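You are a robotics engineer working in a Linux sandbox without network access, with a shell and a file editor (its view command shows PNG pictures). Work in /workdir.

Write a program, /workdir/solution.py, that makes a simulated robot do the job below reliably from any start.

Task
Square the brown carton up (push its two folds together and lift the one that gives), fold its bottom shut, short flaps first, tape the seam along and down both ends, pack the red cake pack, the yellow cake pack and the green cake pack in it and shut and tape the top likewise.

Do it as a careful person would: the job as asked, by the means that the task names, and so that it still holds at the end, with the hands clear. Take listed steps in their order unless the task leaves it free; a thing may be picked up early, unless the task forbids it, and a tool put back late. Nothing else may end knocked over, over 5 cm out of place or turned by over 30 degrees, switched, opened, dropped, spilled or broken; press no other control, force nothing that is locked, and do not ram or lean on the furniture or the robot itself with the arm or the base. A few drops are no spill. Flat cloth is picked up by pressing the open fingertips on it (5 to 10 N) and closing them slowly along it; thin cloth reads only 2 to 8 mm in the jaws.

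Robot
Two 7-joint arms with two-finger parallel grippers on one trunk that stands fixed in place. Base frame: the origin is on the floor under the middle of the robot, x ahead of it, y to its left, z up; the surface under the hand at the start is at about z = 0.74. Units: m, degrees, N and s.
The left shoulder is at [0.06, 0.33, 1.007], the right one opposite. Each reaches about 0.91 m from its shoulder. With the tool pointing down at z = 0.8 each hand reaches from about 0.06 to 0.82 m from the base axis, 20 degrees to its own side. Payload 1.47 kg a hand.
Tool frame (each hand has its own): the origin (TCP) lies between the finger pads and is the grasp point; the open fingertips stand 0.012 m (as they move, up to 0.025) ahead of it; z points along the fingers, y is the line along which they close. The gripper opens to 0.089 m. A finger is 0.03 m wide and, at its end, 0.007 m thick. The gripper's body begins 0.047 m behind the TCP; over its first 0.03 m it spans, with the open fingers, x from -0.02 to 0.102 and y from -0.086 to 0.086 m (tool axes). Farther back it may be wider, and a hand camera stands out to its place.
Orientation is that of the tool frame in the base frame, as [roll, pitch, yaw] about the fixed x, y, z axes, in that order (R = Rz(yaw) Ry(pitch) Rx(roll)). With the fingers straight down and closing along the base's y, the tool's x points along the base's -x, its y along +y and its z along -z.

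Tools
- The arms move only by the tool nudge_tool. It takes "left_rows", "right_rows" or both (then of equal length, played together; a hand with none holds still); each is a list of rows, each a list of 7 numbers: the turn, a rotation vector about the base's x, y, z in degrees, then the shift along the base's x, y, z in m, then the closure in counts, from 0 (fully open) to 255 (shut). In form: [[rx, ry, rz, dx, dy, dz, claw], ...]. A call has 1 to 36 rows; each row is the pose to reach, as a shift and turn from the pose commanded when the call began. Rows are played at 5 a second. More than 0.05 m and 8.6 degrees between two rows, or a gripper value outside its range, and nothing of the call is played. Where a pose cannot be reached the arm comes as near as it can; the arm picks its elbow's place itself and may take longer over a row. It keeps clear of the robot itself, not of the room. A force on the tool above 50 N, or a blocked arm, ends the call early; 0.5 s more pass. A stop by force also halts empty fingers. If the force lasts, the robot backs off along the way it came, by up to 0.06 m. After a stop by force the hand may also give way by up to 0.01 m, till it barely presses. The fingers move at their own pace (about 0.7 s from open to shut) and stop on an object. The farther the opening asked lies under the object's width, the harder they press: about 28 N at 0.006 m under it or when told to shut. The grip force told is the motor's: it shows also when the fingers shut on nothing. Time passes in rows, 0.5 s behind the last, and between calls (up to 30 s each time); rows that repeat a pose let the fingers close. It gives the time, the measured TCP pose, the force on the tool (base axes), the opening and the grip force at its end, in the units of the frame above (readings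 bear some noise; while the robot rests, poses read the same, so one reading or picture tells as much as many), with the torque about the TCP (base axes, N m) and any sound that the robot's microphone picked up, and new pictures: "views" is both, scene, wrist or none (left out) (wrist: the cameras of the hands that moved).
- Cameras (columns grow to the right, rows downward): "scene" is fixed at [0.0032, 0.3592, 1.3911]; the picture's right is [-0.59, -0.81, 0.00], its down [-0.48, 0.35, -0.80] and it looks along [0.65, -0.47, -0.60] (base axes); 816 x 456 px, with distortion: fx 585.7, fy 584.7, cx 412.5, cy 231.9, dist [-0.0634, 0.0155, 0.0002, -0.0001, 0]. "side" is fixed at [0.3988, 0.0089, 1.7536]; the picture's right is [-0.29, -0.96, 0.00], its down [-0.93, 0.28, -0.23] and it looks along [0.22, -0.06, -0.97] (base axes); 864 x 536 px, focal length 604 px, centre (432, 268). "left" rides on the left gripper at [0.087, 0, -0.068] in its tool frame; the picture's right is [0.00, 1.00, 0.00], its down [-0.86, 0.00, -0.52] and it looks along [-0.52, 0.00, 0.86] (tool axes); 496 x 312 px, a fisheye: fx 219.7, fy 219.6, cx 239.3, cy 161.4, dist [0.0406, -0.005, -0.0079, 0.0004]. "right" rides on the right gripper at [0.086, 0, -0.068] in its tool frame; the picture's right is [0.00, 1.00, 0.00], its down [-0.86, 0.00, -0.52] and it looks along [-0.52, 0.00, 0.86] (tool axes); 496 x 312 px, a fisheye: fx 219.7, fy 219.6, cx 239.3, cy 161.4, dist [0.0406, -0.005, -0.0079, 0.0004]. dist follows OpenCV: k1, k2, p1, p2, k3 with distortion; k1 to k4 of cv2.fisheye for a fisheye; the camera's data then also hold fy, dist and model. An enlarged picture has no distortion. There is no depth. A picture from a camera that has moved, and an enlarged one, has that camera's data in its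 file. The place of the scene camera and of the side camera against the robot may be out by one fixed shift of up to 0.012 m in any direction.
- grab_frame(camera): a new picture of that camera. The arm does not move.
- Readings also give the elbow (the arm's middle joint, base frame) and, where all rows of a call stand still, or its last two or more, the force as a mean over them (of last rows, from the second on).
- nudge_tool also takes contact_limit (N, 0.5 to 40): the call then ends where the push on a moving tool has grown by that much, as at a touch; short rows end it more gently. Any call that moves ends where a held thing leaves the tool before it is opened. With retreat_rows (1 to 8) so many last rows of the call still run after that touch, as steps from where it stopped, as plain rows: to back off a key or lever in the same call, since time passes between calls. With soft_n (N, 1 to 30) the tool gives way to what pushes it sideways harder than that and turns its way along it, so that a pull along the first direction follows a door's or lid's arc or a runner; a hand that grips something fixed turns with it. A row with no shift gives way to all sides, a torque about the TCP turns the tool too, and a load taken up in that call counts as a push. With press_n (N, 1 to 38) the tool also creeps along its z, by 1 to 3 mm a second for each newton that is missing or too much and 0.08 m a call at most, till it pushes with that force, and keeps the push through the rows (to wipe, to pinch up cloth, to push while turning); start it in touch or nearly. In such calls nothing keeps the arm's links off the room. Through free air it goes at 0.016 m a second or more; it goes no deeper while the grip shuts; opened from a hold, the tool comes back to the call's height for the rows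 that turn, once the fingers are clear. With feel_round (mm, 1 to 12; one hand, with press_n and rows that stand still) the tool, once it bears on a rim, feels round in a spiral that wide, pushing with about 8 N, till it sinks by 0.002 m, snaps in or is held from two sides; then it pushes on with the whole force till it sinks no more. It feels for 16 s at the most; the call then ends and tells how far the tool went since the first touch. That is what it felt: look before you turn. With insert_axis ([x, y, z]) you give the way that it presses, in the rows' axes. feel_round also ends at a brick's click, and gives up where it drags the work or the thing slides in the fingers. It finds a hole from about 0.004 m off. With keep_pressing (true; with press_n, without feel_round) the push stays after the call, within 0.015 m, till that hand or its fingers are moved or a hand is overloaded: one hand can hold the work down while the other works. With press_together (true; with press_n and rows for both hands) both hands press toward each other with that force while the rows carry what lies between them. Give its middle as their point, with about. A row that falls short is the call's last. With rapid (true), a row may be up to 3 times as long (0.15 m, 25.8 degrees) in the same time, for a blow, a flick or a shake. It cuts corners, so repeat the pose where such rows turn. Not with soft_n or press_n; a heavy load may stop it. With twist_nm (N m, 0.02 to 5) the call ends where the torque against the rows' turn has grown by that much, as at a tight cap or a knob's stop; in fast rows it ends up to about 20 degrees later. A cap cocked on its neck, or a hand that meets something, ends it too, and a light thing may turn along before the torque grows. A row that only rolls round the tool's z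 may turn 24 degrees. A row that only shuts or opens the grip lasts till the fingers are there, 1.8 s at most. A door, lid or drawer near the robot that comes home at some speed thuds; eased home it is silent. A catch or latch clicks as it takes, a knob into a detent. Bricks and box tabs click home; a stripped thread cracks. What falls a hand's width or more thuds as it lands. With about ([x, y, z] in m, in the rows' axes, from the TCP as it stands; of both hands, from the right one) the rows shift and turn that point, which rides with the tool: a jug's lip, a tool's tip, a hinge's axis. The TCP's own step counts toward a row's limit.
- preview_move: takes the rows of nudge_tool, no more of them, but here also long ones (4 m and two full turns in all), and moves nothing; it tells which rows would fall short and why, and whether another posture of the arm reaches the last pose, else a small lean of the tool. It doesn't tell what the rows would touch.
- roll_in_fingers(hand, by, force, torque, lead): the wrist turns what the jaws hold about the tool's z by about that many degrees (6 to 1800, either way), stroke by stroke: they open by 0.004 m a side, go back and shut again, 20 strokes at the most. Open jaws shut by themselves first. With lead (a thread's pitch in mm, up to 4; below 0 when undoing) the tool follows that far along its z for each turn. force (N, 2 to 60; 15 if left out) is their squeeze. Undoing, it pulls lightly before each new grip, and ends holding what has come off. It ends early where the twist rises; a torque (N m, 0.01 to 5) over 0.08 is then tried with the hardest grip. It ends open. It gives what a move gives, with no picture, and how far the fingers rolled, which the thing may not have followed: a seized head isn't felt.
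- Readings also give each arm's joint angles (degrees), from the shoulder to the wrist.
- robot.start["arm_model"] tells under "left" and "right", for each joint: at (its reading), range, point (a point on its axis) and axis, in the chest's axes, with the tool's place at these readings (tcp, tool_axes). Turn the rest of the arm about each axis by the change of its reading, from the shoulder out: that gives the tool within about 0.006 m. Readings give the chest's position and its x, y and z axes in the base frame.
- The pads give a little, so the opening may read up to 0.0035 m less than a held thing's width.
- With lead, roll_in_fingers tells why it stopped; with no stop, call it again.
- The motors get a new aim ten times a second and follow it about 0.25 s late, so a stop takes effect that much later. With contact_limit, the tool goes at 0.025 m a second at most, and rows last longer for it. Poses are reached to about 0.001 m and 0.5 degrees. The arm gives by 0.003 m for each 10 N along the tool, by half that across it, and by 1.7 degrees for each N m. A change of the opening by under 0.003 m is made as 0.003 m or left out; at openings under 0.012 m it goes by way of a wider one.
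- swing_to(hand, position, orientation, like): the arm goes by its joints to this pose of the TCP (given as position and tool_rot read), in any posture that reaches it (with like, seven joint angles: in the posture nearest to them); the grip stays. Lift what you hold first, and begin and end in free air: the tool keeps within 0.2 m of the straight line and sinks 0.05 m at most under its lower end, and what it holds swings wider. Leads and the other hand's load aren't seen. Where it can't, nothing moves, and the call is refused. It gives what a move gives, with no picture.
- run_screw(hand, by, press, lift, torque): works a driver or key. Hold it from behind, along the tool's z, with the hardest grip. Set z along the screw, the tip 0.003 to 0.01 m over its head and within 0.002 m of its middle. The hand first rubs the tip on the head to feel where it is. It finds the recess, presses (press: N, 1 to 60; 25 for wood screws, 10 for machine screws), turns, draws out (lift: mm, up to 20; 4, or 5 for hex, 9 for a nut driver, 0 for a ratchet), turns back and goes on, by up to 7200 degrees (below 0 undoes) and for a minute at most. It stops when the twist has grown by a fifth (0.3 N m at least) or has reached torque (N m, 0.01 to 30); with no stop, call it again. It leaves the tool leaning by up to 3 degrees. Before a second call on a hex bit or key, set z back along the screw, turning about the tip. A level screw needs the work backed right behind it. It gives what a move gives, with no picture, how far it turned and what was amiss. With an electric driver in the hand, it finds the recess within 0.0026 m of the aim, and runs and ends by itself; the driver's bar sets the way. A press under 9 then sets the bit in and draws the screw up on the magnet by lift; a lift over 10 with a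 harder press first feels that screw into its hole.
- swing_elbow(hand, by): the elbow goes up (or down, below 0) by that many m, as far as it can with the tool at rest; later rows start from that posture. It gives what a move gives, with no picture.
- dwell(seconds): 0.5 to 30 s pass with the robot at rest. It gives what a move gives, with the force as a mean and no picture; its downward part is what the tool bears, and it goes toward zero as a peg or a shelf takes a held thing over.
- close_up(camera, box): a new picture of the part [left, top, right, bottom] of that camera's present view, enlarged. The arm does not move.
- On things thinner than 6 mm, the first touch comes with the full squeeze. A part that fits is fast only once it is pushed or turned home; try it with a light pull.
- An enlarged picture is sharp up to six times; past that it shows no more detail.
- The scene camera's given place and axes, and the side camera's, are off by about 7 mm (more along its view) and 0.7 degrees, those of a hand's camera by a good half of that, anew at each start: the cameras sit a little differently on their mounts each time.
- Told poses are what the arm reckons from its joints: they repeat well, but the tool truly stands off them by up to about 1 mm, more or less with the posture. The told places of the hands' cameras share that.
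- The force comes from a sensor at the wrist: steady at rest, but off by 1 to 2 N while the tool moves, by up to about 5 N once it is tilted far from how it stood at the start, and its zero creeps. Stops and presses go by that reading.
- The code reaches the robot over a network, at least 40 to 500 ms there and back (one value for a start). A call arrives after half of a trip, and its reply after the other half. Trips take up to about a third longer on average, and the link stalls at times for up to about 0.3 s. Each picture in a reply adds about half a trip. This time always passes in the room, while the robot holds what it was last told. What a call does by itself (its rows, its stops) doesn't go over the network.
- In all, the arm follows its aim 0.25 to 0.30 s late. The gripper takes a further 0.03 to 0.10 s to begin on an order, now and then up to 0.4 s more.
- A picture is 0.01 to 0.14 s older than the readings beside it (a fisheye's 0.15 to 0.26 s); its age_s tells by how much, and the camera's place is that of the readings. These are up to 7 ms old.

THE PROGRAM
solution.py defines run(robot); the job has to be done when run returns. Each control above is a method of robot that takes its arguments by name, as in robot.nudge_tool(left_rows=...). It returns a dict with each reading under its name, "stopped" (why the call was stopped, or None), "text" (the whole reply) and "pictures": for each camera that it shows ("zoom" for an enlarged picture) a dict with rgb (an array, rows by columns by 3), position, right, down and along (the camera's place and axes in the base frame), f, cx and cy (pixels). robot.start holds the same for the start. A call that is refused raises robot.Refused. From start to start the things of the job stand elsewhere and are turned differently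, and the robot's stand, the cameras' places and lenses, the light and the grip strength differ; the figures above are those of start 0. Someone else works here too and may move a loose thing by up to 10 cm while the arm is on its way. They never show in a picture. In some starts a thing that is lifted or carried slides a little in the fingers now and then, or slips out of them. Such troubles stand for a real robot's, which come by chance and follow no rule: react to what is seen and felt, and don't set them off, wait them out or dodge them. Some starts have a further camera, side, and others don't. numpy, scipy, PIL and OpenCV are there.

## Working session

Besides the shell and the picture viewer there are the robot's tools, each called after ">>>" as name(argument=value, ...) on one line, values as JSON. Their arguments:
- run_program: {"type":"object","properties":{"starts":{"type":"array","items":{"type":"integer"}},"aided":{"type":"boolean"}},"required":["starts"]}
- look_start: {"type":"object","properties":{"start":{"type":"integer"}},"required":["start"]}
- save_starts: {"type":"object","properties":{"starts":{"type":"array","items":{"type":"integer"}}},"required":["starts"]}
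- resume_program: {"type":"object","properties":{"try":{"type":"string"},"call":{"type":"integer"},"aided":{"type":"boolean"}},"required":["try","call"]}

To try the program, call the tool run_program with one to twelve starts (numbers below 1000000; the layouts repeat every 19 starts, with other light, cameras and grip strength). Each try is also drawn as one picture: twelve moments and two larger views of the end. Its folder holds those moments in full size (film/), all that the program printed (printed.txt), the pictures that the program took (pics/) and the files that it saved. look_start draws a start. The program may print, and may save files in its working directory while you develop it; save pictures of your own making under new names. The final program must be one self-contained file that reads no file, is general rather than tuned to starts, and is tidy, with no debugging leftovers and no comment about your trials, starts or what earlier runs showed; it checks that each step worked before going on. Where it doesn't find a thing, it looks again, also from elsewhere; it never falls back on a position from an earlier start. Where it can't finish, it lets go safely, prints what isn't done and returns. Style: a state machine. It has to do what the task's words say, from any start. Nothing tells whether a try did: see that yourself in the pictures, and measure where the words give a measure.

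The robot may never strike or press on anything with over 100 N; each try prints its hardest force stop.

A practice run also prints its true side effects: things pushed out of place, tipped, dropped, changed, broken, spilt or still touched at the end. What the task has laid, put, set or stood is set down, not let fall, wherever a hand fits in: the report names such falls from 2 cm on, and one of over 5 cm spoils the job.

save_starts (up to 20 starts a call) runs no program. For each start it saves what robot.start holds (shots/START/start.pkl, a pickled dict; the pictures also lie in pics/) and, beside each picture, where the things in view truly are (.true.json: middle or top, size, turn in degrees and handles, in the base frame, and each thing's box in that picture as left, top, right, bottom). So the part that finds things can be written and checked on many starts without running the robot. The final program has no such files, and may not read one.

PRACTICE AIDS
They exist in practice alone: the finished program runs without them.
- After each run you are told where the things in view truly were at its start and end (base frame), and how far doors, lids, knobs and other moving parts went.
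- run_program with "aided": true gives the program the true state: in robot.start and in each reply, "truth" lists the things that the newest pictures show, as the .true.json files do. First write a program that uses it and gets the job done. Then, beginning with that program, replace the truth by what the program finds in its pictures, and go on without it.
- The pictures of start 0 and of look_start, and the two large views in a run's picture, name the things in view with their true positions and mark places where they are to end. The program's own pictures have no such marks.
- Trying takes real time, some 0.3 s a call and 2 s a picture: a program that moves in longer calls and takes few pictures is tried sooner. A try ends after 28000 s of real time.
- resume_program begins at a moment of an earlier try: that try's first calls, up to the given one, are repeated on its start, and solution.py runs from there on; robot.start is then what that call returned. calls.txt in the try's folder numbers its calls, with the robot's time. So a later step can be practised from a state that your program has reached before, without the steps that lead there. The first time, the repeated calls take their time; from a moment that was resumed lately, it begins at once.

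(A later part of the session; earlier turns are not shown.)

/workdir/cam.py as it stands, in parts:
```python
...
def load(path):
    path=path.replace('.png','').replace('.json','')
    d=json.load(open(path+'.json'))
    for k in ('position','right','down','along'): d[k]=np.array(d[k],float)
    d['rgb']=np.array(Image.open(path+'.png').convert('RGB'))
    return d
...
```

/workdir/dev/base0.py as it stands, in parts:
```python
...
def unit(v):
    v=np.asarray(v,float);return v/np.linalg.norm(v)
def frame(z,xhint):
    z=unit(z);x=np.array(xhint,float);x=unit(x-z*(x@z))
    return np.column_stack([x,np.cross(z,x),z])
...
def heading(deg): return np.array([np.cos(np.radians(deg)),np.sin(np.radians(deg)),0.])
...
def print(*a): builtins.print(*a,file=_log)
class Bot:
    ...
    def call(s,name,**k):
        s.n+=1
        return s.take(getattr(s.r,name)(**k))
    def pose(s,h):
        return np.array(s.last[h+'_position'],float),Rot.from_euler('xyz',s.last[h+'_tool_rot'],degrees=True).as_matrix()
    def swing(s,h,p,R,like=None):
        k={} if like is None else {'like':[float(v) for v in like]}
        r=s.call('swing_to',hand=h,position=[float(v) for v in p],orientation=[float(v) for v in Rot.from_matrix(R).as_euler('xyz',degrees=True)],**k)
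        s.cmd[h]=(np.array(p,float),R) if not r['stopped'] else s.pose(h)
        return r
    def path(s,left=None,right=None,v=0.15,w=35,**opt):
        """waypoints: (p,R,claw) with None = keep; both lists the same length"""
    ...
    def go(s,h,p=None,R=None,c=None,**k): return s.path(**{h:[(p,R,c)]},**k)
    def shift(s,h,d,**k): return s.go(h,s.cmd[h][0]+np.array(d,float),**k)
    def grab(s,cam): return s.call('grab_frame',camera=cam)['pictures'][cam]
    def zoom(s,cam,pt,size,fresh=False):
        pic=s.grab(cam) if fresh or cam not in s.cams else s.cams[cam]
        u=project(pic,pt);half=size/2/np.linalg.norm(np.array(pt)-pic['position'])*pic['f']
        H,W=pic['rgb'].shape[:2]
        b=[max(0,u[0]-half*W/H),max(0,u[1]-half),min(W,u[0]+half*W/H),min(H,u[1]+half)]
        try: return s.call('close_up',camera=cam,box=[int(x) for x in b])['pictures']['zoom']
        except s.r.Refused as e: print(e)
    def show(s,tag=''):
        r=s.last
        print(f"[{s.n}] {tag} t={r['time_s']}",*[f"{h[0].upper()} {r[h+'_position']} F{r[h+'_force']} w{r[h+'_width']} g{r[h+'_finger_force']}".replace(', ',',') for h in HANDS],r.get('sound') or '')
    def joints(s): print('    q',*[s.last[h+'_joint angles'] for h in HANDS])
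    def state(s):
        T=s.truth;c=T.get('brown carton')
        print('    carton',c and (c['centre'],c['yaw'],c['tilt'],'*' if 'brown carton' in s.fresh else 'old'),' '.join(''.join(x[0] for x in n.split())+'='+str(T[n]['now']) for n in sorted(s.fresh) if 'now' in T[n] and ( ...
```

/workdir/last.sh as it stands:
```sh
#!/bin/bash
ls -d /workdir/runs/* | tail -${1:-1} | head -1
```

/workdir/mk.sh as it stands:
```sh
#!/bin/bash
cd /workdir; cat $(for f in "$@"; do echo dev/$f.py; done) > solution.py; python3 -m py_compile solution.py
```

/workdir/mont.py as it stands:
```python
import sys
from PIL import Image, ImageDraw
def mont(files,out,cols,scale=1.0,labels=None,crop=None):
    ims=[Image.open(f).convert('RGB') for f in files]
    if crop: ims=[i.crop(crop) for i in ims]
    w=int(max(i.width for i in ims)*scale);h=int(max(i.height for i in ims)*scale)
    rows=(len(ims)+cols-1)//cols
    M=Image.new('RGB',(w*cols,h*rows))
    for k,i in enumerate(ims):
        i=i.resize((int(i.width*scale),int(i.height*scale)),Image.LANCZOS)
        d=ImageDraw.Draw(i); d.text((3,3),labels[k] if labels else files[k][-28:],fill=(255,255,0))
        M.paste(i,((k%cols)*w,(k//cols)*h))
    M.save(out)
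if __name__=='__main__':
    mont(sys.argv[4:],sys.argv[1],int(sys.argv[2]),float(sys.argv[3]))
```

View /workdir/v/a.png

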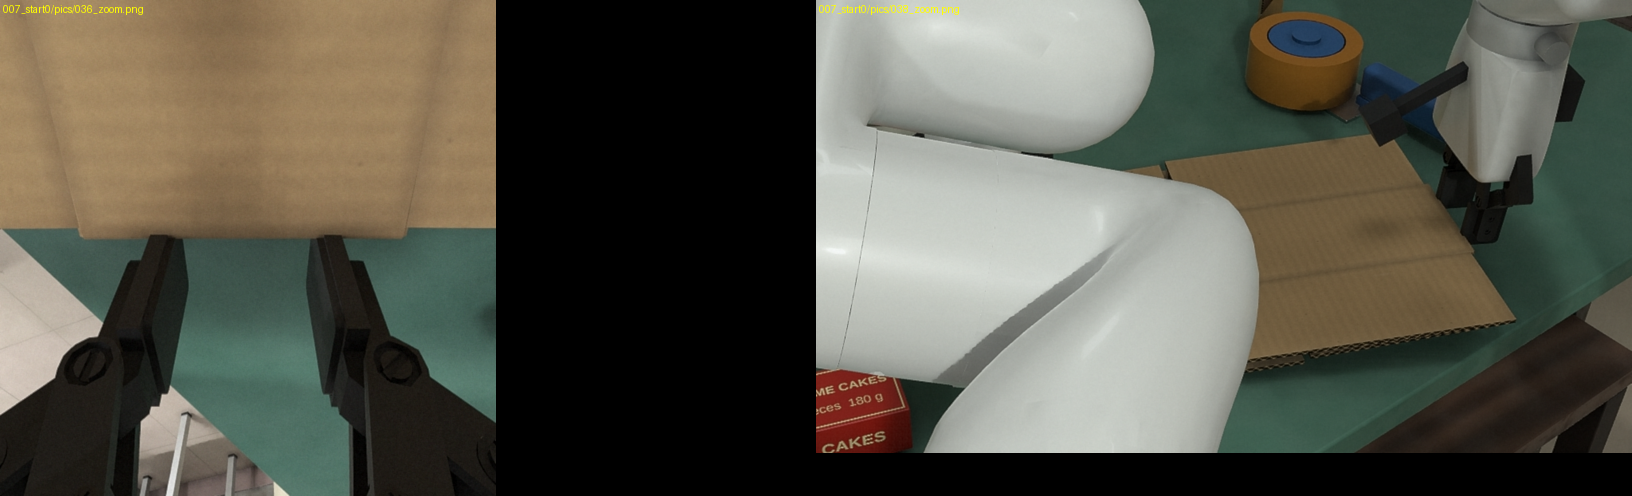

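```bash
cd /workdir
python3 - <<'E'
import json,numpy as np,collections
from scipy.optimize import minimize
acc=collections.defaultdict(list)
for i in range(19):
    T={}
    for c in ['scene','side','left','right']:
        for t in json.load(open(f'shots/{i}/pics/000_{c}.true.json'))['things']: T[t['name']]=t
    if 'brown carton' not in T: continue
    o=np.array(T['brown carton']['centre']);d=np.array(T['brown carton back wall']['pivot'])-o;a=np.arctan2(d[1],d[0])
    R=np.array([[np.cos(a),np.sin(a),0],[-np.sin(a),np.cos(a),0],[0,0,1]])
    for n,t in T.items():
        if 'pivot' in t:
            acc[n].append(np.r_[R@(np.array(t['pivot'])-o),R@(np.array(t['centre'])-o)])
for n in sorted(acc): print(n[13:].ljust(20),len(acc[n]),np.round(np.mean(acc[n],0)*1000,1))
E
cat > dev/e4.py <<'E'
def run(robot):
    b=Bot(robot)
    c=b.truth['brown carton'];ex=heading(c['yaw']);ey=np.cross(Z,ex);o=np.array([*c['centre'][:2],0.74])
    P=lambda x,y,z:o+x*ex+y*ey+z*Z
    def lean(d,deg): return unit(-Z*np.cos(np.radians(deg))-d*np.sin(np.radians(deg)))
    def tcp(pt,R,loc): return pt-R@np.array(loc)
    def look(): b.grab('side');b.state()
    RL=frame(lean(-ey,3),-ey)
    RR=frame(lean(ex,3),-ex)
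    cl=140
    locL=[-.015,0,.0245];locR=[.015,0,.0245]
    b.swing('left',tcp(P(0,-.14,.15),RL,locL),RL)
    b.swing('right',tcp(P(.28,0,.15),RR,locR),RR);b.joints()
    b.path(left=[(tcp(P(0,-.14,.15),RL,locL),RL,225),(tcp(P(0,-.135,.0065),RL,locL),RL,225)],right=[(tcp(P(.28,0,.15),RR,locR),RR,cl),(tcp(P(.278,0,.003),RR,locR),RR,cl)]);b.show();b.joints()
    b.go('left',tcp(P(0,-.121,.0065),RL,locL),v=.03)
    b.shift('left',-Z*.01,v=.01,contact_limit=5);b.show();look()
    b.shift('left',-Z*.002);b.show()
    b.zoom('left',P(0,-.124,.0),.06,True)
    b.shift('right',-ex*.03,v=.01,contact_limit=3);b.show();look()
    b.shift('right',-ex*.0015,v=.01);b.show()
    p=b.cmd['right'][0]+RR@np.array(locR);x0=(p-o)@ex;print('contact x',x0,p)
    r=.16;x1=x0-r
    for th in (3,6,10):
        t=np.radians(th)
        b.go('right',tcp(P(x1+r*np.cos(t+.03),0,-.002+r*np.sin(t+.03)),RR,locR),RR,v=.04);b.show(th);look()
    b.zoom('scene',P(.05,0,.05),.4,True)
E
./mk.sh base0 e4
```

```text
back bottom flap     17 [159.9 -45.7   9.  159.8 -86.2   9. ]
back top flap        16 [160.   45.6   9.  159.8  86.2   9. ]
back wall            17 [ 2.650e+02  0.000e+00  7.000e+00  1.599e+02 -1.000e-01  9.000e+00]
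front bottom flap    17 [  0.1 -45.7   0.    0.  -86.3   0. ]
front top flap       16 [-0.1 45.7  0.   0.1 86.2  0. ]
left bottom flap     17 [-25.1 -41.7   6.  -25.  -82.5   6. ]
left top flap        17 [-25.   41.7   6.  -25.1  82.3   6. ]
left wall            17 [ 55.   -0.    7.  -25.3  -0.2   6. ]
right bottom flap    9 [185.  -41.9   3.  185.1 -82.5   3. ]
right top flap       7 [185.   41.5   3.  185.1  82.5   3. ]
right wall           7 [105.1   0.    1.  185.1  -0.    3. ]
```

>>> run_program(starts=[7], aided=true)

```text
start 7: the program crashed; ended at 0 s after 1 calls; force stops 0; side effects: none; picture: runs/008_start7/film.png
truly, at the start (base frame, m): brown carton middle [0.611, -0.088, 0.742], turned -104.0 degrees; red cake pack middle [0.493, 0.194, 0.759], turned -112.0 degrees; brown carton inside top [0.572, -0.078, 0.823], turned -104.0 degrees; yellow cake pack middle [0.662, 0.262, 0.759], turned 179.0 degrees; green cake pack middle [0.697, 0.181, 0.759], turned 174.0 degrees; brown carton back bottom flap middle [0.487, -0.221, 0.751], turned to 0.0 degrees (shut 90.0, open 0.0); brown carton right bottom flap middle [0.485, -0.247, 0.745], turned to -0.0 degrees (shut 90.0, open 0.0); brown carton front bottom flap middle [0.527, -0.066, 0.742], turned to 0.0 degrees (shut 90.0, open 0.0); brown carton left bottom flap middle [0.537, -0.043, 0.748], turned to 0.0 degrees (shut 90.0, open 0.0); brown carton back wall middle [0.571, -0.243, 0.751], turned to 178.0 degrees (shut 90.0, open 0.0); brown carton right wall middle [0.565, -0.267, 0.745], turned to 2.0 degrees (shut 90.0, open 0.0); brown carton left wall middle [0.617, -0.063, 0.748], turned to 2.0 degrees (shut 90.0, open 0.0); brown carton back top flap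 middle [0.655, -0.264, 0.751], turned to 0.0 degrees (shut 90.0, open 0.0); brown carton right top flap middle [0.645, -0.287, 0.745], turned to -0.0 degrees (shut 90.0, open 0.0); brown carton left top flap middle [0.697, -0.084, 0.748], turned to 0.0 degrees (shut 90.0, open 0.0); brown carton front top flap middle [0.694, -0.109, 0.742], turned to 0.0 degrees (shut 90.0, open 0.0)
truly, at the end (base frame, m): brown carton middle [0.611, -0.088, 0.742], turned -104.0 degrees; red cake pack middle [0.493, 0.194, 0.759], turned -112.0 degrees; brown carton inside top [0.572, -0.078, 0.823], turned -104.0 degrees; yellow cake pack middle [0.662, 0.262, 0.759], turned 179.0 degrees; green cake pack middle [0.697, 0.181, 0.759], turned 174.0 degrees; brown carton back bottom flap middle [0.487, -0.221, 0.751], turned to 0.0 degrees (shut 90.0, open 0.0); brown carton right bottom flap middle [0.485, -0.247, 0.745], turned to -0.0 degrees (shut 90.0, open 0.0); brown carton front bottom flap middle [0.527, -0.066, 0.742], turned to 0.0 degrees (shut 90.0, open 0.0); brown carton left bottom flap middle [0.537, -0.043, 0.748], turned to 0.0 degrees (shut 90.0, open 0.0); brown carton back wall middle [0.571, -0.243, 0.751], turned to 178.0 degrees (shut 90.0, open 0.0); brown carton right wall middle [0.565, -0.267, 0.745], turned to 2.0 degrees (shut 90.0, open 0.0); brown carton left wall middle [0.617, -0.063, 0.748], turned to 2.0 degrees (shut 90.0, open 0.0); brown carton back top flap middle [0.655, -0.264, 0.751], turned to 0.0 degrees (shut 90.0, open 0.0); brown carton right top flap middle [0.645, -0.287, 0.745], turned to -0.0 degrees (shut 90.0, open 0.0); brown carton left top flap middle [0.697, -0.084, 0.748], turned to 0.0 degrees (shut 90.0, open 0.0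); brown carton front top flap middle [0.694, -0.109, 0.742], turned to 0.0 degrees (shut 90.0, open 0.0)
truly, parts that move: brown carton back bottom flap turns from 90 (shut) to 0 (open) degrees: 0 at the start, 0 to 0 on the way, 0 at the end; brown carton right bottom flap turns from 90 (shut) to 0 (open) degrees: -0 at the start, -0 to -0 on the way, -0 at the end; brown carton front bottom flap turns from 90 (shut) to 0 (open) degrees: 0 at the start, 0 to 0 on the way, 0 at the end; brown carton left bottom flap turns from 90 (shut) to 0 (open) degrees: 0 at the start, 0 to 0 on the way, 0 at the end; brown carton back wall turns from 90 (shut) to 0 (open) degrees: 178 at the start, 178 to 178 on the way, 178 at the end; brown carton right wall turns from 90 (shut) to 0 (open) degrees: 2 at the start, 2 to 2 on the way, 2 at the end; brown carton left wall turns from 90 (shut) to 0 (open) degrees: 2 at the start, 2 to 2 on the way, 2 at the end; brown carton back top flap turns from 90 (shut) to 0 (open) degrees: 0 at the start, 0 to 0 on the way, 0 at the end
Traceback (most recent call last):
  File "solution.py", line 109, in run
    b.swing('left',tcp(P(0,-.14,.15),RL,locL),RL)
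    ~~~~~~~^^^^^^^^^^^^^^^^^^^^^^^^^^^^^^^^^^^^^^
  File "solution.py", line 47, in swing
    r=s.call('swing_to',hand=h,position=[float(v) for v in p],orientation=[float(v) for v in Rot.from_matrix(R).as_euler('xyz',degrees=True)],**k)
  File "solution.py", line 42, in call
    return s.take(getattr(s.r,name)(**k))
                  ~~~~~~~~~~~~~~~~~^^^^^
Refused: it found no way there; nothing moved
```

```bash
cd /workdir; d=$(./last.sh); cat $d/log.txt | cut -c1-250;  python3 mont.py v/a.png 2 1.0 $(ls $d/pics/*zoom.png)
```

```text
ls: cannot access '/workdir/runs/008_start7/pics/*zoom.png': No such file or directory
Traceback (most recent call last):
  File "/workdir/mont.py", line 15, in <module>
    mont(sys.argv[4:],sys.argv[1],int(sys.argv[2]),float(sys.argv[3]))
    ~~~~^^^^^^^^^^^^^^^^^^^^^^^^^^^^^^^^^^^^^^^^^^^^^^^^^^^^^^^^^^^^^^
  File "/workdir/mont.py", line 6, in mont
    w=int(max(i.width for i in ims)*scale);h=int(max(i.height for i in ims)*scale)
          ~~~^^^^^^^^^^^^^^^^^^^^^^
ValueError: max() iterable argument is empty
```

```bash
cd /workdir
python3 - <<'E'
s=open('dev/e4.py').read()
a="    b.swing('left',tcp(P(0,-.14,.15),RL,locL),RL)\n";c="    b.swing('right',tcp(P(.28,0,.15),RR,locR),RR);b.joints()\n"
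s=s.replace(a+c,c+a)
open('dev/e4.py','w').write(s)
E
./mk.sh base0 e4
```

```text
(no output)
```

>>> run_program(starts=[7], aided=true)

```text
start 7: the program ran to its end; ended at 23 s after 20 calls; force stops 0; side effects: order front bottom is still touched; picture: runs/009_start7/film.png
truly, at the start (base frame, m): brown carton middle [0.611, -0.088, 0.742], turned -104.0 degrees; red cake pack middle [0.493, 0.194, 0.759], turned -112.0 degrees; brown carton inside top [0.572, -0.078, 0.823], turned -104.0 degrees; yellow cake pack middle [0.662, 0.262, 0.759], turned 179.0 degrees; green cake pack middle [0.697, 0.181, 0.759], turned 174.0 degrees; brown carton back bottom flap middle [0.487, -0.221, 0.751], turned to 0.0 degrees (shut 90.0, open 0.0); brown carton right bottom flap middle [0.485, -0.247, 0.745], turned to -0.0 degrees (shut 90.0, open 0.0); brown carton front bottom flap middle [0.527, -0.066, 0.742], turned to 0.0 degrees (shut 90.0, open 0.0); brown carton left bottom flap middle [0.537, -0.043, 0.748], turned to 0.0 degrees (shut 90.0, open 0.0); brown carton back wall middle [0.571, -0.243, 0.751], turned to 178.0 degrees (shut 90.0, open 0.0); brown carton right wall middle [0.565, -0.267, 0.745], turned to 2.0 degrees (shut 90.0, open 0.0); brown carton left wall middle [0.617, -0.063, 0.748], turned to 2.0 degrees (shut 90.0, open 0.0); brown carton back top flap middle [0.655, -0.264, 0.751], turned to 0.0 degrees (shut 90.0, open 0.0); brown carton right top flap middle [0.645, -0.287, 0.745], turned to -0.0 degrees (shut 90.0, open 0.0); brown carton left top flap middle [0.697, -0.084, 0.748], turned to 0.0 degrees (shut 90.0, open 0.0); brown carton front top flap middle [0.694, -0.109, 0.742], turned to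 0.0 degrees (shut 90.0, open 0.0)
truly, at the end (base frame, m): red cake pack middle [0.493, 0.194, 0.759], turned -112.0 degrees; brown carton inside top [0.576, -0.078, 0.824], turned -105.0 degrees; yellow cake pack middle [0.662, 0.262, 0.759], turned 179.0 degrees; green cake pack middle [0.697, 0.181, 0.759], turned 174.0 degrees; brown carton front bottom flap middle [0.531, -0.066, 0.742], turned to -0.0 degrees (shut 90.0, open 0.0); brown carton left bottom flap middle [0.541, -0.043, 0.748], turned to 0.2 degrees (shut 90.0, open 0.0); brown carton right wall middle [0.566, -0.267, 0.745], turned to 2.0 degrees (shut 90.0, open 0.0); brown carton back wall middle [0.573, -0.243, 0.751], turned to 178.0 degrees (shut 90.0, open 0.0); brown carton right top flap middle [0.646, -0.288, 0.745], turned to -0.0 degrees (shut 90.0, open 0.0); brown carton right bottom flap middle [0.487, -0.246, 0.745], turned to -0.0 degrees (shut 90.0, open 0.0); brown carton left wall middle [0.62, -0.064, 0.748], turned to 2.0 degrees (shut 90.0, open 0.0); brown carton back top flap middle [0.656, -0.265, 0.751], turned to 0.0 degrees (shut 90.0, open 0.0); brown carton back bottom flap middle [0.489, -0.22, 0.751], turned to 0.0 degrees (shut 90.0, open 0.0); blue tape gun middle [0.614, -0.485, 0.769], turned -16.0 degrees; brown carton left top flap middle [0.7, -0.085, 0.748], turned to 0.0 degrees (shut 90.0, open 0.0); brown carton front top flap middle [0.697, -0.11, 0.742], turned to 0.0 degrees (shut 90.0, open 0.0)
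truly, parts that move: brown carton back bottom flap turns from 90 (shut) to 0 (open) degrees: 0 at the start, 0 to 0 on the way, 0 at the end; brown carton right bottom flap turns from 90 (shut) to 0 (open) degrees: -0 at the start, -0 to -0 on the way, -0 at the end; brown carton front bottom flap turns from 90 (shut) to 0 (open) degrees: 0 at the start, 0 to 0 on the way, -0 at the end; brown carton left bottom flap turns from 90 (shut) to 0 (open) degrees: 0 at the start, 0 to 0.2 on the way, 0.2 at the end; brown carton back wall turns from 90 (shut) to 0 (open) degrees: 178 at the start, 178 to 178 on the way, 178 at the end; brown carton right wall turns from 90 (shut) to 0 (open) degrees: 2 at the start, 2 to 2 on the way, 2 at the end; brown carton left wall turns from 90 (shut) to 0 (open) degrees: 2 at the start, 2 to 2 on the way, 2 at the end; brown carton back top flap turns from 90 (shut) to 0 (open) degrees: 0 at the start, 0 to 0 on the way, 0 at the end
```

```bash
cd /workdir; d=$(./last.sh); cat $d/log.txt | cut -c1-250;  python3 mont.py v/a.png 2 1.0 $(ls $d/pics/*zoom.png)
```

```text
    q [73.7, -25.7, -62.5, 117.1, -23.5, 76.7, -160.4] [30.6, 6.8, -38.3, 119.6, 8.8, 55.2, -88.7]
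[3]  t=7.9 L [0.4642,-0.0518,0.7703] F[0.2,-0.2,0.3] w0.0108 g0.0 R [0.5402,-0.3731,0.7669] F[0.2,0.4,-0.4] w0.0403 g0.1 
    q [37.2, 30.9, 6.9, 110.5, -8.5, 36.5, -144.0] [23.0, 24.6, -28.8, 125.1, 25.7, 35.5, -101.1]
  stopped: stopped in row 5 (left hand): the force on the tool changed by as much as was asked; the c
[5]  t=10.9 L [0.4781,-0.0551,0.7667] F[0.0,-0.1,0.6] w0.0108 g0.0 R [0.54,-0.3727,0.7672] F[-0.2,0.1,-0.5] w0.0403 g0.1 
    carton ([0.614, -0.09, 0.742], -105.0, 0, '*') bw=178.0 lw=2.0 rw=2.0
[7]  t=12.2 L [0.4782,-0.0554,0.7666] F[-0.9,0.7,3.5] w0.0108 g0.0 R [0.5399,-0.3727,0.7672] F[0.1,0.2,-0.2] w0.0403 g0.0 
  stopped: stopped in row 9 (right hand): the force on the tool changed by as much as was asked; the 
[10]  t=15.4 L [0.4782,-0.0554,0.7667] F[-0.2,0.0,0.8] w0.0108 g0.1 R [0.543,-0.3616,0.7672] F[0.4,0.0,-0.2] w0.0403 g0.0 
    carton ([0.614, -0.088, 0.742], -105.0, 0, '*') bw=178.0 lw=2.0 rw=2.0
[12]  t=17.5 L [0.4782,-0.0554,0.7667] F[-0.1,-0.3,0.4] w0.0108 g0.1 R [0.5426,-0.3604,0.7665] F[0.4,0.3,-0.1] w0.0403 g0.0 
contact x 0.2641619256606193 [ 0.54729694 -0.34436592  0.74351862]
[13] 3 t=18.5 L [0.4783,-0.0554,0.7667] F[-0.1,-0.3,0.5] w0.0108 g0.2 R [0.5424,-0.3602,0.774] F[0.1,0.4,-0.1] w0.0403 g0.1 
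    carton ([0.614, -0.088, 0.742], -105.0, 0, '*') bw=178.0 lw=2.0 rw=2.0
[15] 6 t=20.0 L [0.4782,-0.0554,0.7667] F[-0.3,-0.3,0.7] w0.0108 g0.1 R [0.5431,-0.3593,0.7825] F[0.2,0.4,-0.5] w0.0403 g0.0 
    carton ([0.614, -0.088, 0.742], -105.0, 0, '*') bw=178.0 lw=2.0 rw=2.0
[17] 10 t=21.5 L [0.4782,-0.0553,0.7667] F[-0.1,-0.2,0.5] w0.0108 g0.1 R [0.5436,-0.3586,0.7933] F[0.1,0.4,-0.4] w0.0403 g0.1 
    carton ([0.614, -0.088, 0.742], -105.0, 0, '*') bw=178.0 lw=2.0 rw=2.0
```

```bash
cd /workdir; cat >> dev/base0.py <<'E'
def lean(d,deg): return unit(-Z*np.cos(np.radians(deg))-d*np.sin(np.radians(deg)))
def tcp(pt,R,loc): return pt-R@np.array(loc)
def _look(s,cam='side'): s.grab(cam);s.state()
Bot.look=_look
E
cat > dev/e5.py <<'E'
def run(robot):
    b=Bot(robot);b.claw={'left':225,'right':140}
    ex=heading(-105);ey=np.cross(Z,ex);o=np.array([0.614, -0.088,0.74])
    P=lambda x,y,z:o+x*ex+y*ey+z*Z
    locR=[.015,0,.0245];RR=b.cmd['right'][1]
    b.shift('left',-Z*.008,v=.02);b.show()
    b.shift('right',-ex*.002,v=.01);b.show();b.look()
    p=b.cmd['right'][0]+RR@np.array(locR);x0=(p-o)@ex;print('contact x',x0,p)
    r=.16;x1=x0-r
    for th in (3,6,10):
        t=np.radians(th)
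        b.go('right',tcp(P(x1+r*np.cos(t+.03),0,-.002+r*np.sin(t+.03)),RR,locR),RR,v=.04);b.show(th);b.look()
    b.zoom('scene',P(.05,0,.05),.4,True)
    b.zoom('left',P(0,-.124,.0),.06,True)
E
./mk.sh base0 e5
```

```text
(no output)
```

>>> resume_program(try="009_start7", call=12, aided=true)

```text
start 7: the program ran to its end; ended at 26 s after 13 calls; force stops 0; side effects: order right is still touched; order front bottom is still touched; picture: runs/010_start7/film.png
truly, at the start (base frame, m): brown carton middle [0.611, -0.088, 0.742], turned -104.0 degrees; red cake pack middle [0.493, 0.194, 0.759], turned -112.0 degrees; brown carton inside top [0.572, -0.078, 0.823], turned -104.0 degrees; yellow cake pack middle [0.662, 0.262, 0.759], turned 179.0 degrees; green cake pack middle [0.697, 0.181, 0.759], turned 174.0 degrees; brown carton back bottom flap middle [0.487, -0.221, 0.751], turned to 0.0 degrees (shut 90.0, open 0.0); brown carton right bottom flap middle [0.485, -0.247, 0.745], turned to -0.0 degrees (shut 90.0, open 0.0); brown carton front bottom flap middle [0.527, -0.066, 0.742], turned to 0.0 degrees (shut 90.0, open 0.0); brown carton left bottom flap middle [0.537, -0.043, 0.748], turned to 0.0 degrees (shut 90.0, open 0.0); brown carton back wall middle [0.571, -0.243, 0.751], turned to 178.0 degrees (shut 90.0, open 0.0); brown carton right wall middle [0.565, -0.267, 0.745], turned to 2.0 degrees (shut 90.0, open 0.0); brown carton left wall middle [0.617, -0.063, 0.748], turned to 2.0 degrees (shut 90.0, open 0.0); brown carton back top flap middle [0.655, -0.264, 0.751], turned to 0.0 degrees (shut 90.0, open 0.0); brown carton right top flap middle [0.645, -0.287, 0.745], turned to -0.0 degrees (shut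 90.0, open 0.0); brown carton left top flap middle [0.697, -0.084, 0.748], turned to 0.0 degrees (shut 90.0, open 0.0); brown carton front top flap middle [0.694, -0.109, 0.742], turned to 0.0 degrees (shut 90.0, open 0.0)
truly, at the end (base frame, m): brown carton middle [0.616, -0.089, 0.744], turned -105.0 degrees; red cake pack middle [0.493, 0.194, 0.759], turned -112.0 degrees; brown carton inside top [0.576, -0.078, 0.825], turned -105.0 degrees; yellow cake pack middle [0.662, 0.262, 0.759], turned 179.0 degrees; green cake pack middle [0.697, 0.181, 0.759], turned 174.0 degrees; brown carton front bottom flap middle [0.532, -0.067, 0.742], turned to 0.5 degrees (shut 90.0, open 0.0); brown carton left bottom flap middle [0.542, -0.042, 0.761], turned to 0.2 degrees (shut 90.0, open 0.0); brown carton back wall middle [0.575, -0.24, 0.778], turned to 169.1 degrees (shut 90.0, open 0.0); brown carton right bottom flap middle [0.489, -0.246, 0.757], turned to -0.0 degrees (shut 90.0, open 0.0); brown carton right top flap middle [0.649, -0.287, 0.76], turned to -0.0 degrees (shut 90.0, open 0.0); brown carton left wall middle [0.622, -0.063, 0.763], turned to 10.9 degrees (shut 90.0, open 0.0); brown carton back bottom flap middle [0.492, -0.219, 0.776], turned to 0.0 degrees (shut 90.0, open 0.0); brown carton back top flap middle [0.659, -0.262, 0.779], turned to 0.0 degrees (shut 90.0, open 0.0); blue tape gun middle [0.614, -0.485, 0.769], turned -16.0 degrees; brown carton left top flap middle [0.702, -0.083, 0.764], turned to 0.0 degrees (shut 90.0, open 0.0); brown carton front top flap middle [0.699, -0.11, 0.745], turned to 0.0 degrees (shut 90.0, open 0.0)
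truly, parts that move: brown carton back bottom flap turns from 90 (shut) to 0 (open) degrees: 0 at the start, 0 to 0 on the way, 0 at the end; brown carton right bottom flap turns from 90 (shut) to 0 (open) degrees: -0 at the start, -0 to -0 on the way, -0 at the end; brown carton front bottom flap turns from 90 (shut) to 0 (open) degrees: 0 at the start, 0 to 0.5 on the way, 0.5 at the end; brown carton left bottom flap turns from 90 (shut) to 0 (open) degrees: 0 at the start, 0 to 0.2 on the way, 0.2 at the end; brown carton back wall turns from 90 (shut) to 0 (open) degrees: 178 at the start, 169.1 to 178 on the way, 169.1 at the end; brown carton right wall turns from 90 (shut) to 0 (open) degrees: 2 at the start, 2 to 10.9 on the way, 10.9 at the end; brown carton left wall turns from 90 (shut) to 0 (open) degrees: 2 at the start, 2 to 10.9 on the way, 10.9 at the end; brown carton back top flap turns from 90 (shut) to 0 (open) degrees: 0 at the start, 0 to 0 on the way, 0 at the end
```

```bash
cd /workdir; d=$(./last.sh); cat $d/log.txt | cut -c1-250;  python3 mont.py v/a.png 2 1.0 $(ls $d/pics/*zoom.png | tail -2)
```

```text
[1]  t=18.7 L [0.4791,-0.0566,0.766] F[-4.3,3.8,12.9] w0.0108 g0.6 R [0.5425,-0.3608,0.767] F[0.0,0.0,-0.2] w0.0403 g0.0 
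[2]  t=19.6 L [0.4793,-0.0567,0.7659] F[-4.2,3.6,12.8] w0.0108 g0.5 R [0.5427,-0.3605,0.7669] F[0.4,-2.4,-0.6] w0.0403 g1.1 
    carton ([0.615, -0.089, 0.742], -105.0, 0, '*') bw=178.0 lw=2.0 rw=2.0
contact x 0.26331568432742763 [ 0.54701354 -0.34265549  0.74281876]
[4] 3 t=21.1 L [0.4794,-0.0567,0.7659] F[-4.1,3.5,12.7] w0.0108 g0.7 R [0.5429,-0.36,0.7754] F[0.8,-3.4,-0.8] w0.0403 g0.3 
    carton ([0.615, -0.089, 0.742], -105.0, 0, '*') bw=175.0 lw=5.0 rw=5.0
[6] 6 t=22.7 L [0.4794,-0.0567,0.7659] F[-4.0,3.5,12.8] w0.0108 g0.7 R [0.5423,-0.3592,0.7831] F[0.8,-3.2,-1.0] w0.0403 g1.1 
    carton ([0.615, -0.089, 0.742], -105.0, 0, '*') bw=172.3 lw=7.7 rw=7.7
[8] 10 t=24.2 L [0.4796,-0.0568,0.766] F[-3.7,3.2,12.4] w0.0108 g0.6 R [0.5427,-0.3577,0.7943] F[0.7,-3.7,-1.0] w0.0403 g0.4 
    carton ([0.616, -0.089, 0.744], -105.0, 1, '*') bw=169.1 lw=10.9 rw=10.9
```

```bash
cd /workdir
cat > dev/e6.py <<'E'
def run(robot):
    b=Bot(robot);b.claw={'left':225,'right':140}
    ex=heading(-105);ey=np.cross(Z,ex);o=np.array([0.616, -0.089,0.74])
    P=lambda x,y,z:o+x*ex+y*ey+z*Z
    locR=[.015,0,.0245];RR=b.cmd['right'][1];locL=[-.015,0,.0245]
    b.cmd['left']=(b.cmd['left'][0]-Z*.007,b.cmd['left'][1])
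    b.cmd['right']=(b.cmd['right'][0]-ex*.002,b.cmd['right'][1])
    p=b.cmd['right'][0]+RR@np.array(locR)
    t=np.radians(18);r=.158
    b.go('right',tcp(P(.105+r*np.cos(t),0,-.004+r*np.sin(t)),RR,locR),RR,v=.04);b.show();b.look()
    b.shift('right',ex*.015,v=.04);b.show('rel');b.look()
    b.call('dwell',seconds=3);b.look()
    b.shift('left',Z*.007-ey*.0,v=.04)
    b.shift('left',-ey*.02,v=.04)
    b.shift('left',Z*.1)
    RL=frame(lean(-ex,5),-ex)
    b.swing('left',tcp(P(-.115,0,.12),RL,locL),RL)
    b.go('left',tcp(P(-.109,0,.003),RL,locL),RL,140);b.show();b.look()
E
./mk.sh base0 e6
```

```text
(no output)
```

>>> resume_program(try="010_start7", call=21, aided=true)

```text
start 7: the program ran to its end; ended at 43 s after 12 calls; force stops 0; side effects: none; picture: runs/011_start7/film.png
truly, at the start (base frame, m): brown carton middle [0.611, -0.088, 0.742], turned -104.0 degrees; red cake pack middle [0.493, 0.194, 0.759], turned -112.0 degrees; brown carton inside top [0.572, -0.078, 0.823], turned -104.0 degrees; yellow cake pack middle [0.662, 0.262, 0.759], turned 179.0 degrees; green cake pack middle [0.697, 0.181, 0.759], turned 174.0 degrees; brown carton back bottom flap middle [0.487, -0.221, 0.751], turned to 0.0 degrees (shut 90.0, open 0.0); brown carton right bottom flap middle [0.485, -0.247, 0.745], turned to -0.0 degrees (shut 90.0, open 0.0); brown carton front bottom flap middle [0.527, -0.066, 0.742], turned to 0.0 degrees (shut 90.0, open 0.0); brown carton left bottom flap middle [0.537, -0.043, 0.748], turned to 0.0 degrees (shut 90.0, open 0.0); brown carton back wall middle [0.571, -0.243, 0.751], turned to 178.0 degrees (shut 90.0, open 0.0); brown carton right wall middle [0.565, -0.267, 0.745], turned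 to 2.0 degrees (shut 90.0, open 0.0); brown carton left wall middle [0.617, -0.063, 0.748], turned to 2.0 degrees (shut 90.0, open 0.0); brown carton back top flap middle [0.655, -0.264, 0.751], turned to 0.0 degrees (shut 90.0, open 0.0); brown carton right top flap middle [0.645, -0.287, 0.745], turned to -0.0 degrees (shut 90.0, open 0.0); brown carton left top flap middle [0.697, -0.084, 0.748], turned to 0.0 degrees (shut 90.0, open 0.0); brown carton front top flap middle [0.694, -0.109, 0.742], turned to 0.0 degrees (shut 90.0, open 0.0)
truly, at the end (base frame, m): red cake pack middle [0.493, 0.194, 0.759], turned -112.0 degrees; brown carton inside top [0.575, -0.076, 0.824], turned -104.0 degrees; yellow cake pack middle [0.662, 0.262, 0.759], turned 179.0 degrees; green cake pack middle [0.697, 0.181, 0.759], turned 174.0 degrees; brown carton left wall middle [0.619, -0.061, 0.748], turned to 2.0 degrees (shut 90.0, open 0.0); brown carton right wall middle [0.569, -0.266, 0.745], turned to 2.0 degrees (shut 90.0, open 0.0); brown carton left top flap middle [0.699, -0.081, 0.748], turned to 0.1 degrees (shut 90.0, open 0.0); brown carton left bottom flap middle [0.539, -0.042, 0.748], turned to 0.2 degrees (shut 90.0, open 0.0); brown carton back wall middle [0.575, -0.241, 0.751], turned to 178.0 degrees (shut 90.0, open 0.0); brown carton right bottom flap middle [0.489, -0.246, 0.745], turned to 0.1 degrees (shut 90.0, open 0.0); brown carton front top flap middle [0.697, -0.106, 0.742], turned to 0.1 degrees (shut 90.0, open 0.0); brown carton right top flap middle [0.649, -0.285, 0.744], turned to -0.1 degrees (shut 90.0, open 0.0); brown carton front bottom flap middle [0.529, -0.065, 0.742], turned to -0.0 degrees (shut 90.0, open 0.0); blue tape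 gun middle [0.614, -0.485, 0.769], turned -16.0 degrees; brown carton back bottom flap middle [0.491, -0.22, 0.751], turned to 0.1 degrees (shut 90.0, open 0.0); brown carton back top flap middle [0.659, -0.262, 0.751], turned to 0.2 degrees (shut 90.0, open 0.0)
truly, parts that move: brown carton back bottom flap turns from 90 (shut) to 0 (open) degrees: 0 at the start, 0 to 0.1 on the way, 0.1 at the end; brown carton right bottom flap turns from 90 (shut) to 0 (open) degrees: -0 at the start, -0 to 0.1 on the way, 0.1 at the end; brown carton front bottom flap turns from 90 (shut) to 0 (open) degrees: 0 at the start, -0.1 to 0.7 on the way, -0 at the end; brown carton left bottom flap turns from 90 (shut) to 0 (open) degrees: 0 at the start, 0 to 0.2 on the way, 0.2 at the end; brown carton back wall turns from 90 (shut) to 0 (open) degrees: 178 at the start, 164.4 to 178 on the way, 178 at the end; brown carton right wall turns from 90 (shut) to 0 (open) degrees: 2 at the start, 2 to 2 on the way, 2 at the end; brown carton left wall turns from 90 (shut) to 0 (open) degrees: 2 at the start, 2 to 15.6 on the way, 2 at the end; brown carton back top flap turns from 90 (shut) to 0 (open) degrees: 0 at the start, 0 to 0.2 on the way, 0.2 at the end
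```

```bash
cd /workdir; d=$(./last.sh); cat $d/log.txt | cut -c1-250; tail -3 $d/calls.txt
```

```text
[1]  t=25.7 L [0.4803,-0.0569,0.766] F[-2.6,2.6,12.0] w0.0108 g0.1 R [0.5453,-0.3545,0.8079] F[0.0,-4.3,-1.3] w0.0403 g0.6 
    carton None bw=164.4 fbf=0.7 lw=15.6
[3] rel t=27.2 L [0.4803,-0.0569,0.7659] F[-2.1,2.5,11.7] w0.0108 g0.3 R [0.5415,-0.3651,0.8087] F[-0.2,0.4,-0.4] w0.0403 g0.0 
    carton None bw=178.0 lw=2.0
    carton None bw=178.0 lw=2.0
[11]  t=42.5 L [0.649,0.0324,0.7673] F[0.2,-0.1,0.0] w0.0401 g0.0 R [0.5414,-0.3663,0.8084] F[0.0,0.4,-0.2] w0.0403 g0.0 
    carton None bw=178.0 lw=2.0
31 41.0 s swing_to
32 42.5 s nudge_tool
33 42.8 s grab_frame
```

```bash
cd /workdir
cat > dev/e7.py <<'E'
def run(robot):
    b=Bot(robot)
    c=b.truth['brown carton'];ex=heading(c['yaw']);ey=np.cross(Z,ex);o=np.array([*c['centre'][:2],0.74])
    P=lambda x,y,z:o+x*ex+y*ey+z*Z
    RL=frame(lean(-ex,7),-ex)
    RR=frame(lean(ex,12),-ex)
    cl=140
    locL=[-.015,0,.0245];locR=[.015,0,.0245]
    b.swing('right',tcp(P(.28,0,.15),RR,locR),RR)
    b.swing('left',tcp(P(-.12,0,.15),RL,locL),RL);b.joints()
    b.path(left=[(tcp(P(-.118,0,.15),RL,locL),RL,cl),(tcp(P(-.111,0,.012),RL,locL),RL,cl)],right=[(tcp(P(.28,0,.15),RR,locR),RR,cl),(tcp(P(.273,0,.015),RR,locR),RR,cl)]);b.show();b.joints()
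    b.shift('left',-Z*.02,v=.01,contact_limit=3);b.show('L table')
    zl=b.pose('left')[0][2];print('inner corner',b.pose('left')[0]+RL@locL)
    b.shift('right',-Z*.02,v=.01,contact_limit=3);b.show('R table')
    zr=b.pose('right')[0][2];print('inner corner',b.pose('right')[0]+RR@locR)
    pl=tcp(P(-.111,0,0),RL,locL);pl[2]=zl+.0003
    pr=tcp(P(.273,0,0),RR,locR);pr[2]=zr+.003
    b.path(left=[(pl,RL)],right=[(pr,RR)],v=.02)
    pl=pl+ex*.006;pr=pr-ex*.008
    b.path(left=[(pl,RL)],right=[(pr,RR)],v=.02);b.show();b.look()
    b.zoom('right',P(.265,0,.01),.05,True)
    for i in range(7):
        pl=pl+ex*.0025;pr=pr-ex*.0018+Z*(.004 if i else 0)
        b.path(left=[(pl,RL)],right=[(pr,RR)],v=.02);b.show(i);b.look()
        if b.truth['left wall']['now']>9: break
E
./mk.sh base0 e7
```

```text
(no output)
```

>>> run_program(starts=[7], aided=true)

```text
start 7: the program ran to its end; ended at 28 s after 24 calls; force stops 0; side effects: order back is still touched; order left is still touched; picture: runs/012_start7/film.png
truly, at the start (base frame, m): brown carton middle [0.611, -0.088, 0.742], turned -104.0 degrees; red cake pack middle [0.493, 0.194, 0.759], turned -112.0 degrees; brown carton inside top [0.572, -0.078, 0.823], turned -104.0 degrees; yellow cake pack middle [0.662, 0.262, 0.759], turned 179.0 degrees; green cake pack middle [0.697, 0.181, 0.759], turned 174.0 degrees; brown carton back bottom flap middle [0.487, -0.221, 0.751], turned to 0.0 degrees (shut 90.0, open 0.0); brown carton right bottom flap middle [0.485, -0.247, 0.745], turned to -0.0 degrees (shut 90.0, open 0.0); brown carton front bottom flap middle [0.527, -0.066, 0.742], turned to 0.0 degrees (shut 90.0, open 0.0); brown carton left bottom flap middle [0.537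, -0.043, 0.748], turned to 0.0 degrees (shut 90.0, open 0.0); brown carton back wall middle [0.571, -0.243, 0.751], turned to 178.0 degrees (shut 90.0, open 0.0); brown carton right wall middle [0.565, -0.267, 0.745], turned to 2.0 degrees (shut 90.0, open 0.0); brown carton left wall middle [0.617, -0.063, 0.748], turned to 2.0 degrees (shut 90.0, open 0.0); brown carton back top flap middle [0.655, -0.264, 0.751], turned to 0.0 degrees (shut 90.0, open 0.0); brown carton right top flap middle [0.645, -0.287, 0.745], turned to -0.0 degrees (shut 90.0, open 0.0); brown carton left top flap middle [0.697, -0.084, 0.748], turned to 0.0 degrees (shut 90.0, open 0.0); brown carton front top flap middle [0.694, -0.109, 0.742], turned to 0.0 degrees (shut 90.0, open 0.0)
truly, at the end (base frame, m): brown carton middle [0.611, -0.09, 0.742], turned -104.0 degrees; red cake pack middle [0.493, 0.194, 0.759], turned -112.0 degrees; brown carton inside top [0.573, -0.08, 0.823], turned -104.0 degrees; yellow cake pack middle [0.662, 0.262, 0.759], turned 179.0 degrees; green cake pack middle [0.697, 0.181, 0.759], turned 174.0 degrees; brown carton left wall middle [0.618, -0.064, 0.76], turned to 10.6 degrees (shut 90.0, open 0.0); brown carton back wall middle [0.572, -0.243, 0.775], turned to 169.5 degrees (shut 90.0, open 0.0); brown carton left top flap middle [0.698, -0.085, 0.76], turned to 0.0 degrees (shut 90.0, open 0.0); brown carton left bottom flap middle [0.538, -0.044, 0.76], turned to 0.0 degrees (shut 90.0, open 0.0); brown carton right top flap middle [0.646, -0.289, 0.756], turned to -0.0 degrees (shut 90.0, open 0.0); brown carton right bottom flap middle [0.486, -0.248, 0.756], turned to -0.0 degrees (shut 90.0, open 0.0); brown carton front top flap middle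 [0.695, -0.112, 0.742], turned to 0.0 degrees (shut 90.0, open 0.0); brown carton back top flap middle [0.656, -0.264, 0.775], turned to 0.0 degrees (shut 90.0, open 0.0); brown carton front bottom flap middle [0.528, -0.069, 0.742], turned to 0.0 degrees (shut 90.0, open 0.0); brown carton back bottom flap middle [0.489, -0.221, 0.775], turned to 0.0 degrees (shut 90.0, open 0.0); blue tape gun middle [0.614, -0.485, 0.769], turned -16.0 degrees
truly, parts that move: brown carton back bottom flap turns from 90 (shut) to 0 (open) degrees: 0 at the start, 0 to 0 on the way, 0 at the end; brown carton right bottom flap turns from 90 (shut) to 0 (open) degrees: -0 at the start, -0 to -0 on the way, -0 at the end; brown carton front bottom flap turns from 90 (shut) to 0 (open) degrees: 0 at the start, 0 to 0 on the way, 0 at the end; brown carton left bottom flap turns from 90 (shut) to 0 (open) degrees: 0 at the start, 0 to 0 on the way, 0 at the end; brown carton back wall turns from 90 (shut) to 0 (open) degrees: 178 at the start, 169.5 to 178 on the way, 169.5 at the end; brown carton right wall turns from 90 (shut) to 0 (open) degrees: 2 at the start, 2 to 10.6 on the way, 10.6 at the end; brown carton left wall turns from 90 (shut) to 0 (open) degrees: 2 at the start, 2 to 10.6 on the way, 10.6 at the end; brown carton back top flap turns from 90 (shut) to 0 (open) degrees: 0 at the start, 0 to 0 on the way, 0 at the end
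```

```bash
cd /workdir; d=$(./last.sh); cat $d/log.txt | cut -c1-250; tail -1 $d/calls.txt
```

```text
    q [39.6, 40.2, -24.2, 72.2, 23.5, 71.0, 88.9] [26.7, 6.8, -38.4, 120.8, 19.9, 55.1, -99.0]
[3]  t=9.8 L [0.642,0.0373,0.7744] F[0.4,-0.4,0.4] w0.0403 g0.0 R [0.5402,-0.3723,0.7758] F[0.0,0.0,-0.2] w0.0403 g0.2 
    q [39.1, 49.6, -20.2, 79.1, 27.3, 54.9, 85.6] [20.3, 23.4, -29.3, 124.9, 38.3, 39.4, -113.7]
  stopped: stopped in row 8 (left hand): the force on the tool changed by as much as was asked; the c
[4] L table t=12.1 L [0.6426,0.037,0.7642] F[0.0,-0.1,0.8] w0.0403 g0.1 R [0.5398,-0.3719,0.7757] F[0.2,0.3,0.1] w0.0403 g0.1 
inner corner [0.63827589 0.01965694 0.74171066]
  stopped: stopped in row 7 (right hand): the force on the tool changed by as much as was asked; the 
[5] R table t=14.2 L [0.6426,0.0369,0.7643] F[-0.1,-0.1,0.4] w0.0403 g0.5 R [0.5399,-0.3723,0.766] F[0.3,0.1,0.5] w0.0403 g0.1 
inner corner [ 0.54468184 -0.35312109  0.74515406]
[7]  t=16.3 L [0.6411,0.0307,0.7643] F[0.0,0.1,0.3] w0.0403 g0.2 R [0.5418,-0.3642,0.7694] F[0.1,-0.2,0.0] w0.0403 g0.5 
    carton ([0.611, -0.088, 0.742], -104.0, 0, '*') bw=178.0 lw=2.0 rw=2.0
[11] 0 t=18.3 L [0.6409,0.0306,0.7643] F[0.4,2.1,0.5] w0.0403 g0.3 R [0.5423,-0.3641,0.7695] F[-0.7,-2.5,0.0] w0.0403 g0.0 
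    carton ([0.611, -0.088, 0.742], -104.0, 0, '*') bw=178.0 lw=2.0 rw=2.0
[13] 1 t=19.8 L [0.6412,0.0303,0.7646] F[0.8,5.5,0.5] w0.0408 g0.5 R [0.5423,-0.3642,0.7724] F[-0.8,-5.2,-0.9] w0.0403 g0.1 
    carton ([0.611, -0.089, 0.743], -104.0, 0, '*') bw=178.0 lw=2.0 rw=2.0
[15] 2 t=21.4 L [0.6414,0.03,0.7646] F[1.2,7.2,0.4] w0.0408 g0.3 R [0.5422,-0.3643,0.7769] F[-1.4,-6.6,-0.4] w0.0403 g0.1 
    carton ([0.611, -0.089, 0.744], -104.0, 1, '*') bw=178.0 lw=2.0 rw=2.0
  off left 0.0089
[17] 3 t=22.9 L [0.6415,0.0298,0.7646] F[1.3,9.6,0.6] w0.0408 g0.6 R [0.5422,-0.3641,0.7811] F[-2.0,-9.2,-0.5] w0.0403 g0.1 
    carton ([0.611, -0.089, 0.745], -104.0, 2, '*') bw=178.0 lw=2.0 rw=2.0
  off left 0.011
  off right 0.0082
[19] 4 t=24.4 L [0.6419,0.0293,0.7648] F[2.0,11.1,0.7] w0.0408 g0.8 R [0.5423,-0.3635,0.7847] F[-2.1,-10.3,-0.1] w0.0403 g0.1 
    carton ([0.611, -0.089, 0.742], -104.0, 0, '*') bw=172.6 lw=7.4 rw=7.4
  off left 0.0134
  off right 0.0095
[21] 5 t=25.9 L [0.642,0.0291,0.7648] F[2.2,13.2,1.2] w0.0408 g0.9 R [0.5431,-0.3632,0.7884] F[-3.0,-12.4,0.4] w0.0403 g0.1 
    carton ([0.611, -0.09, 0.742], -104.0, 0, '*') bw=171.2 lw=8.8 rw=8.8
  off left 0.0152
  off right 0.0109
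[23] 6 t=27.4 L [0.6418,0.0285,0.7646] F[2.8,15.3,1.3] w0.0408 g0.7 R [0.543,-0.3627,0.7936] F[-3.0,-14.0,0.9] w0.0403 g0.4 
    carton ([0.611, -0.09, 0.742], -104.0, 0, '*') bw=169.5 lw=10.6 rw=10.6
24 27.8 s grab_frame
```

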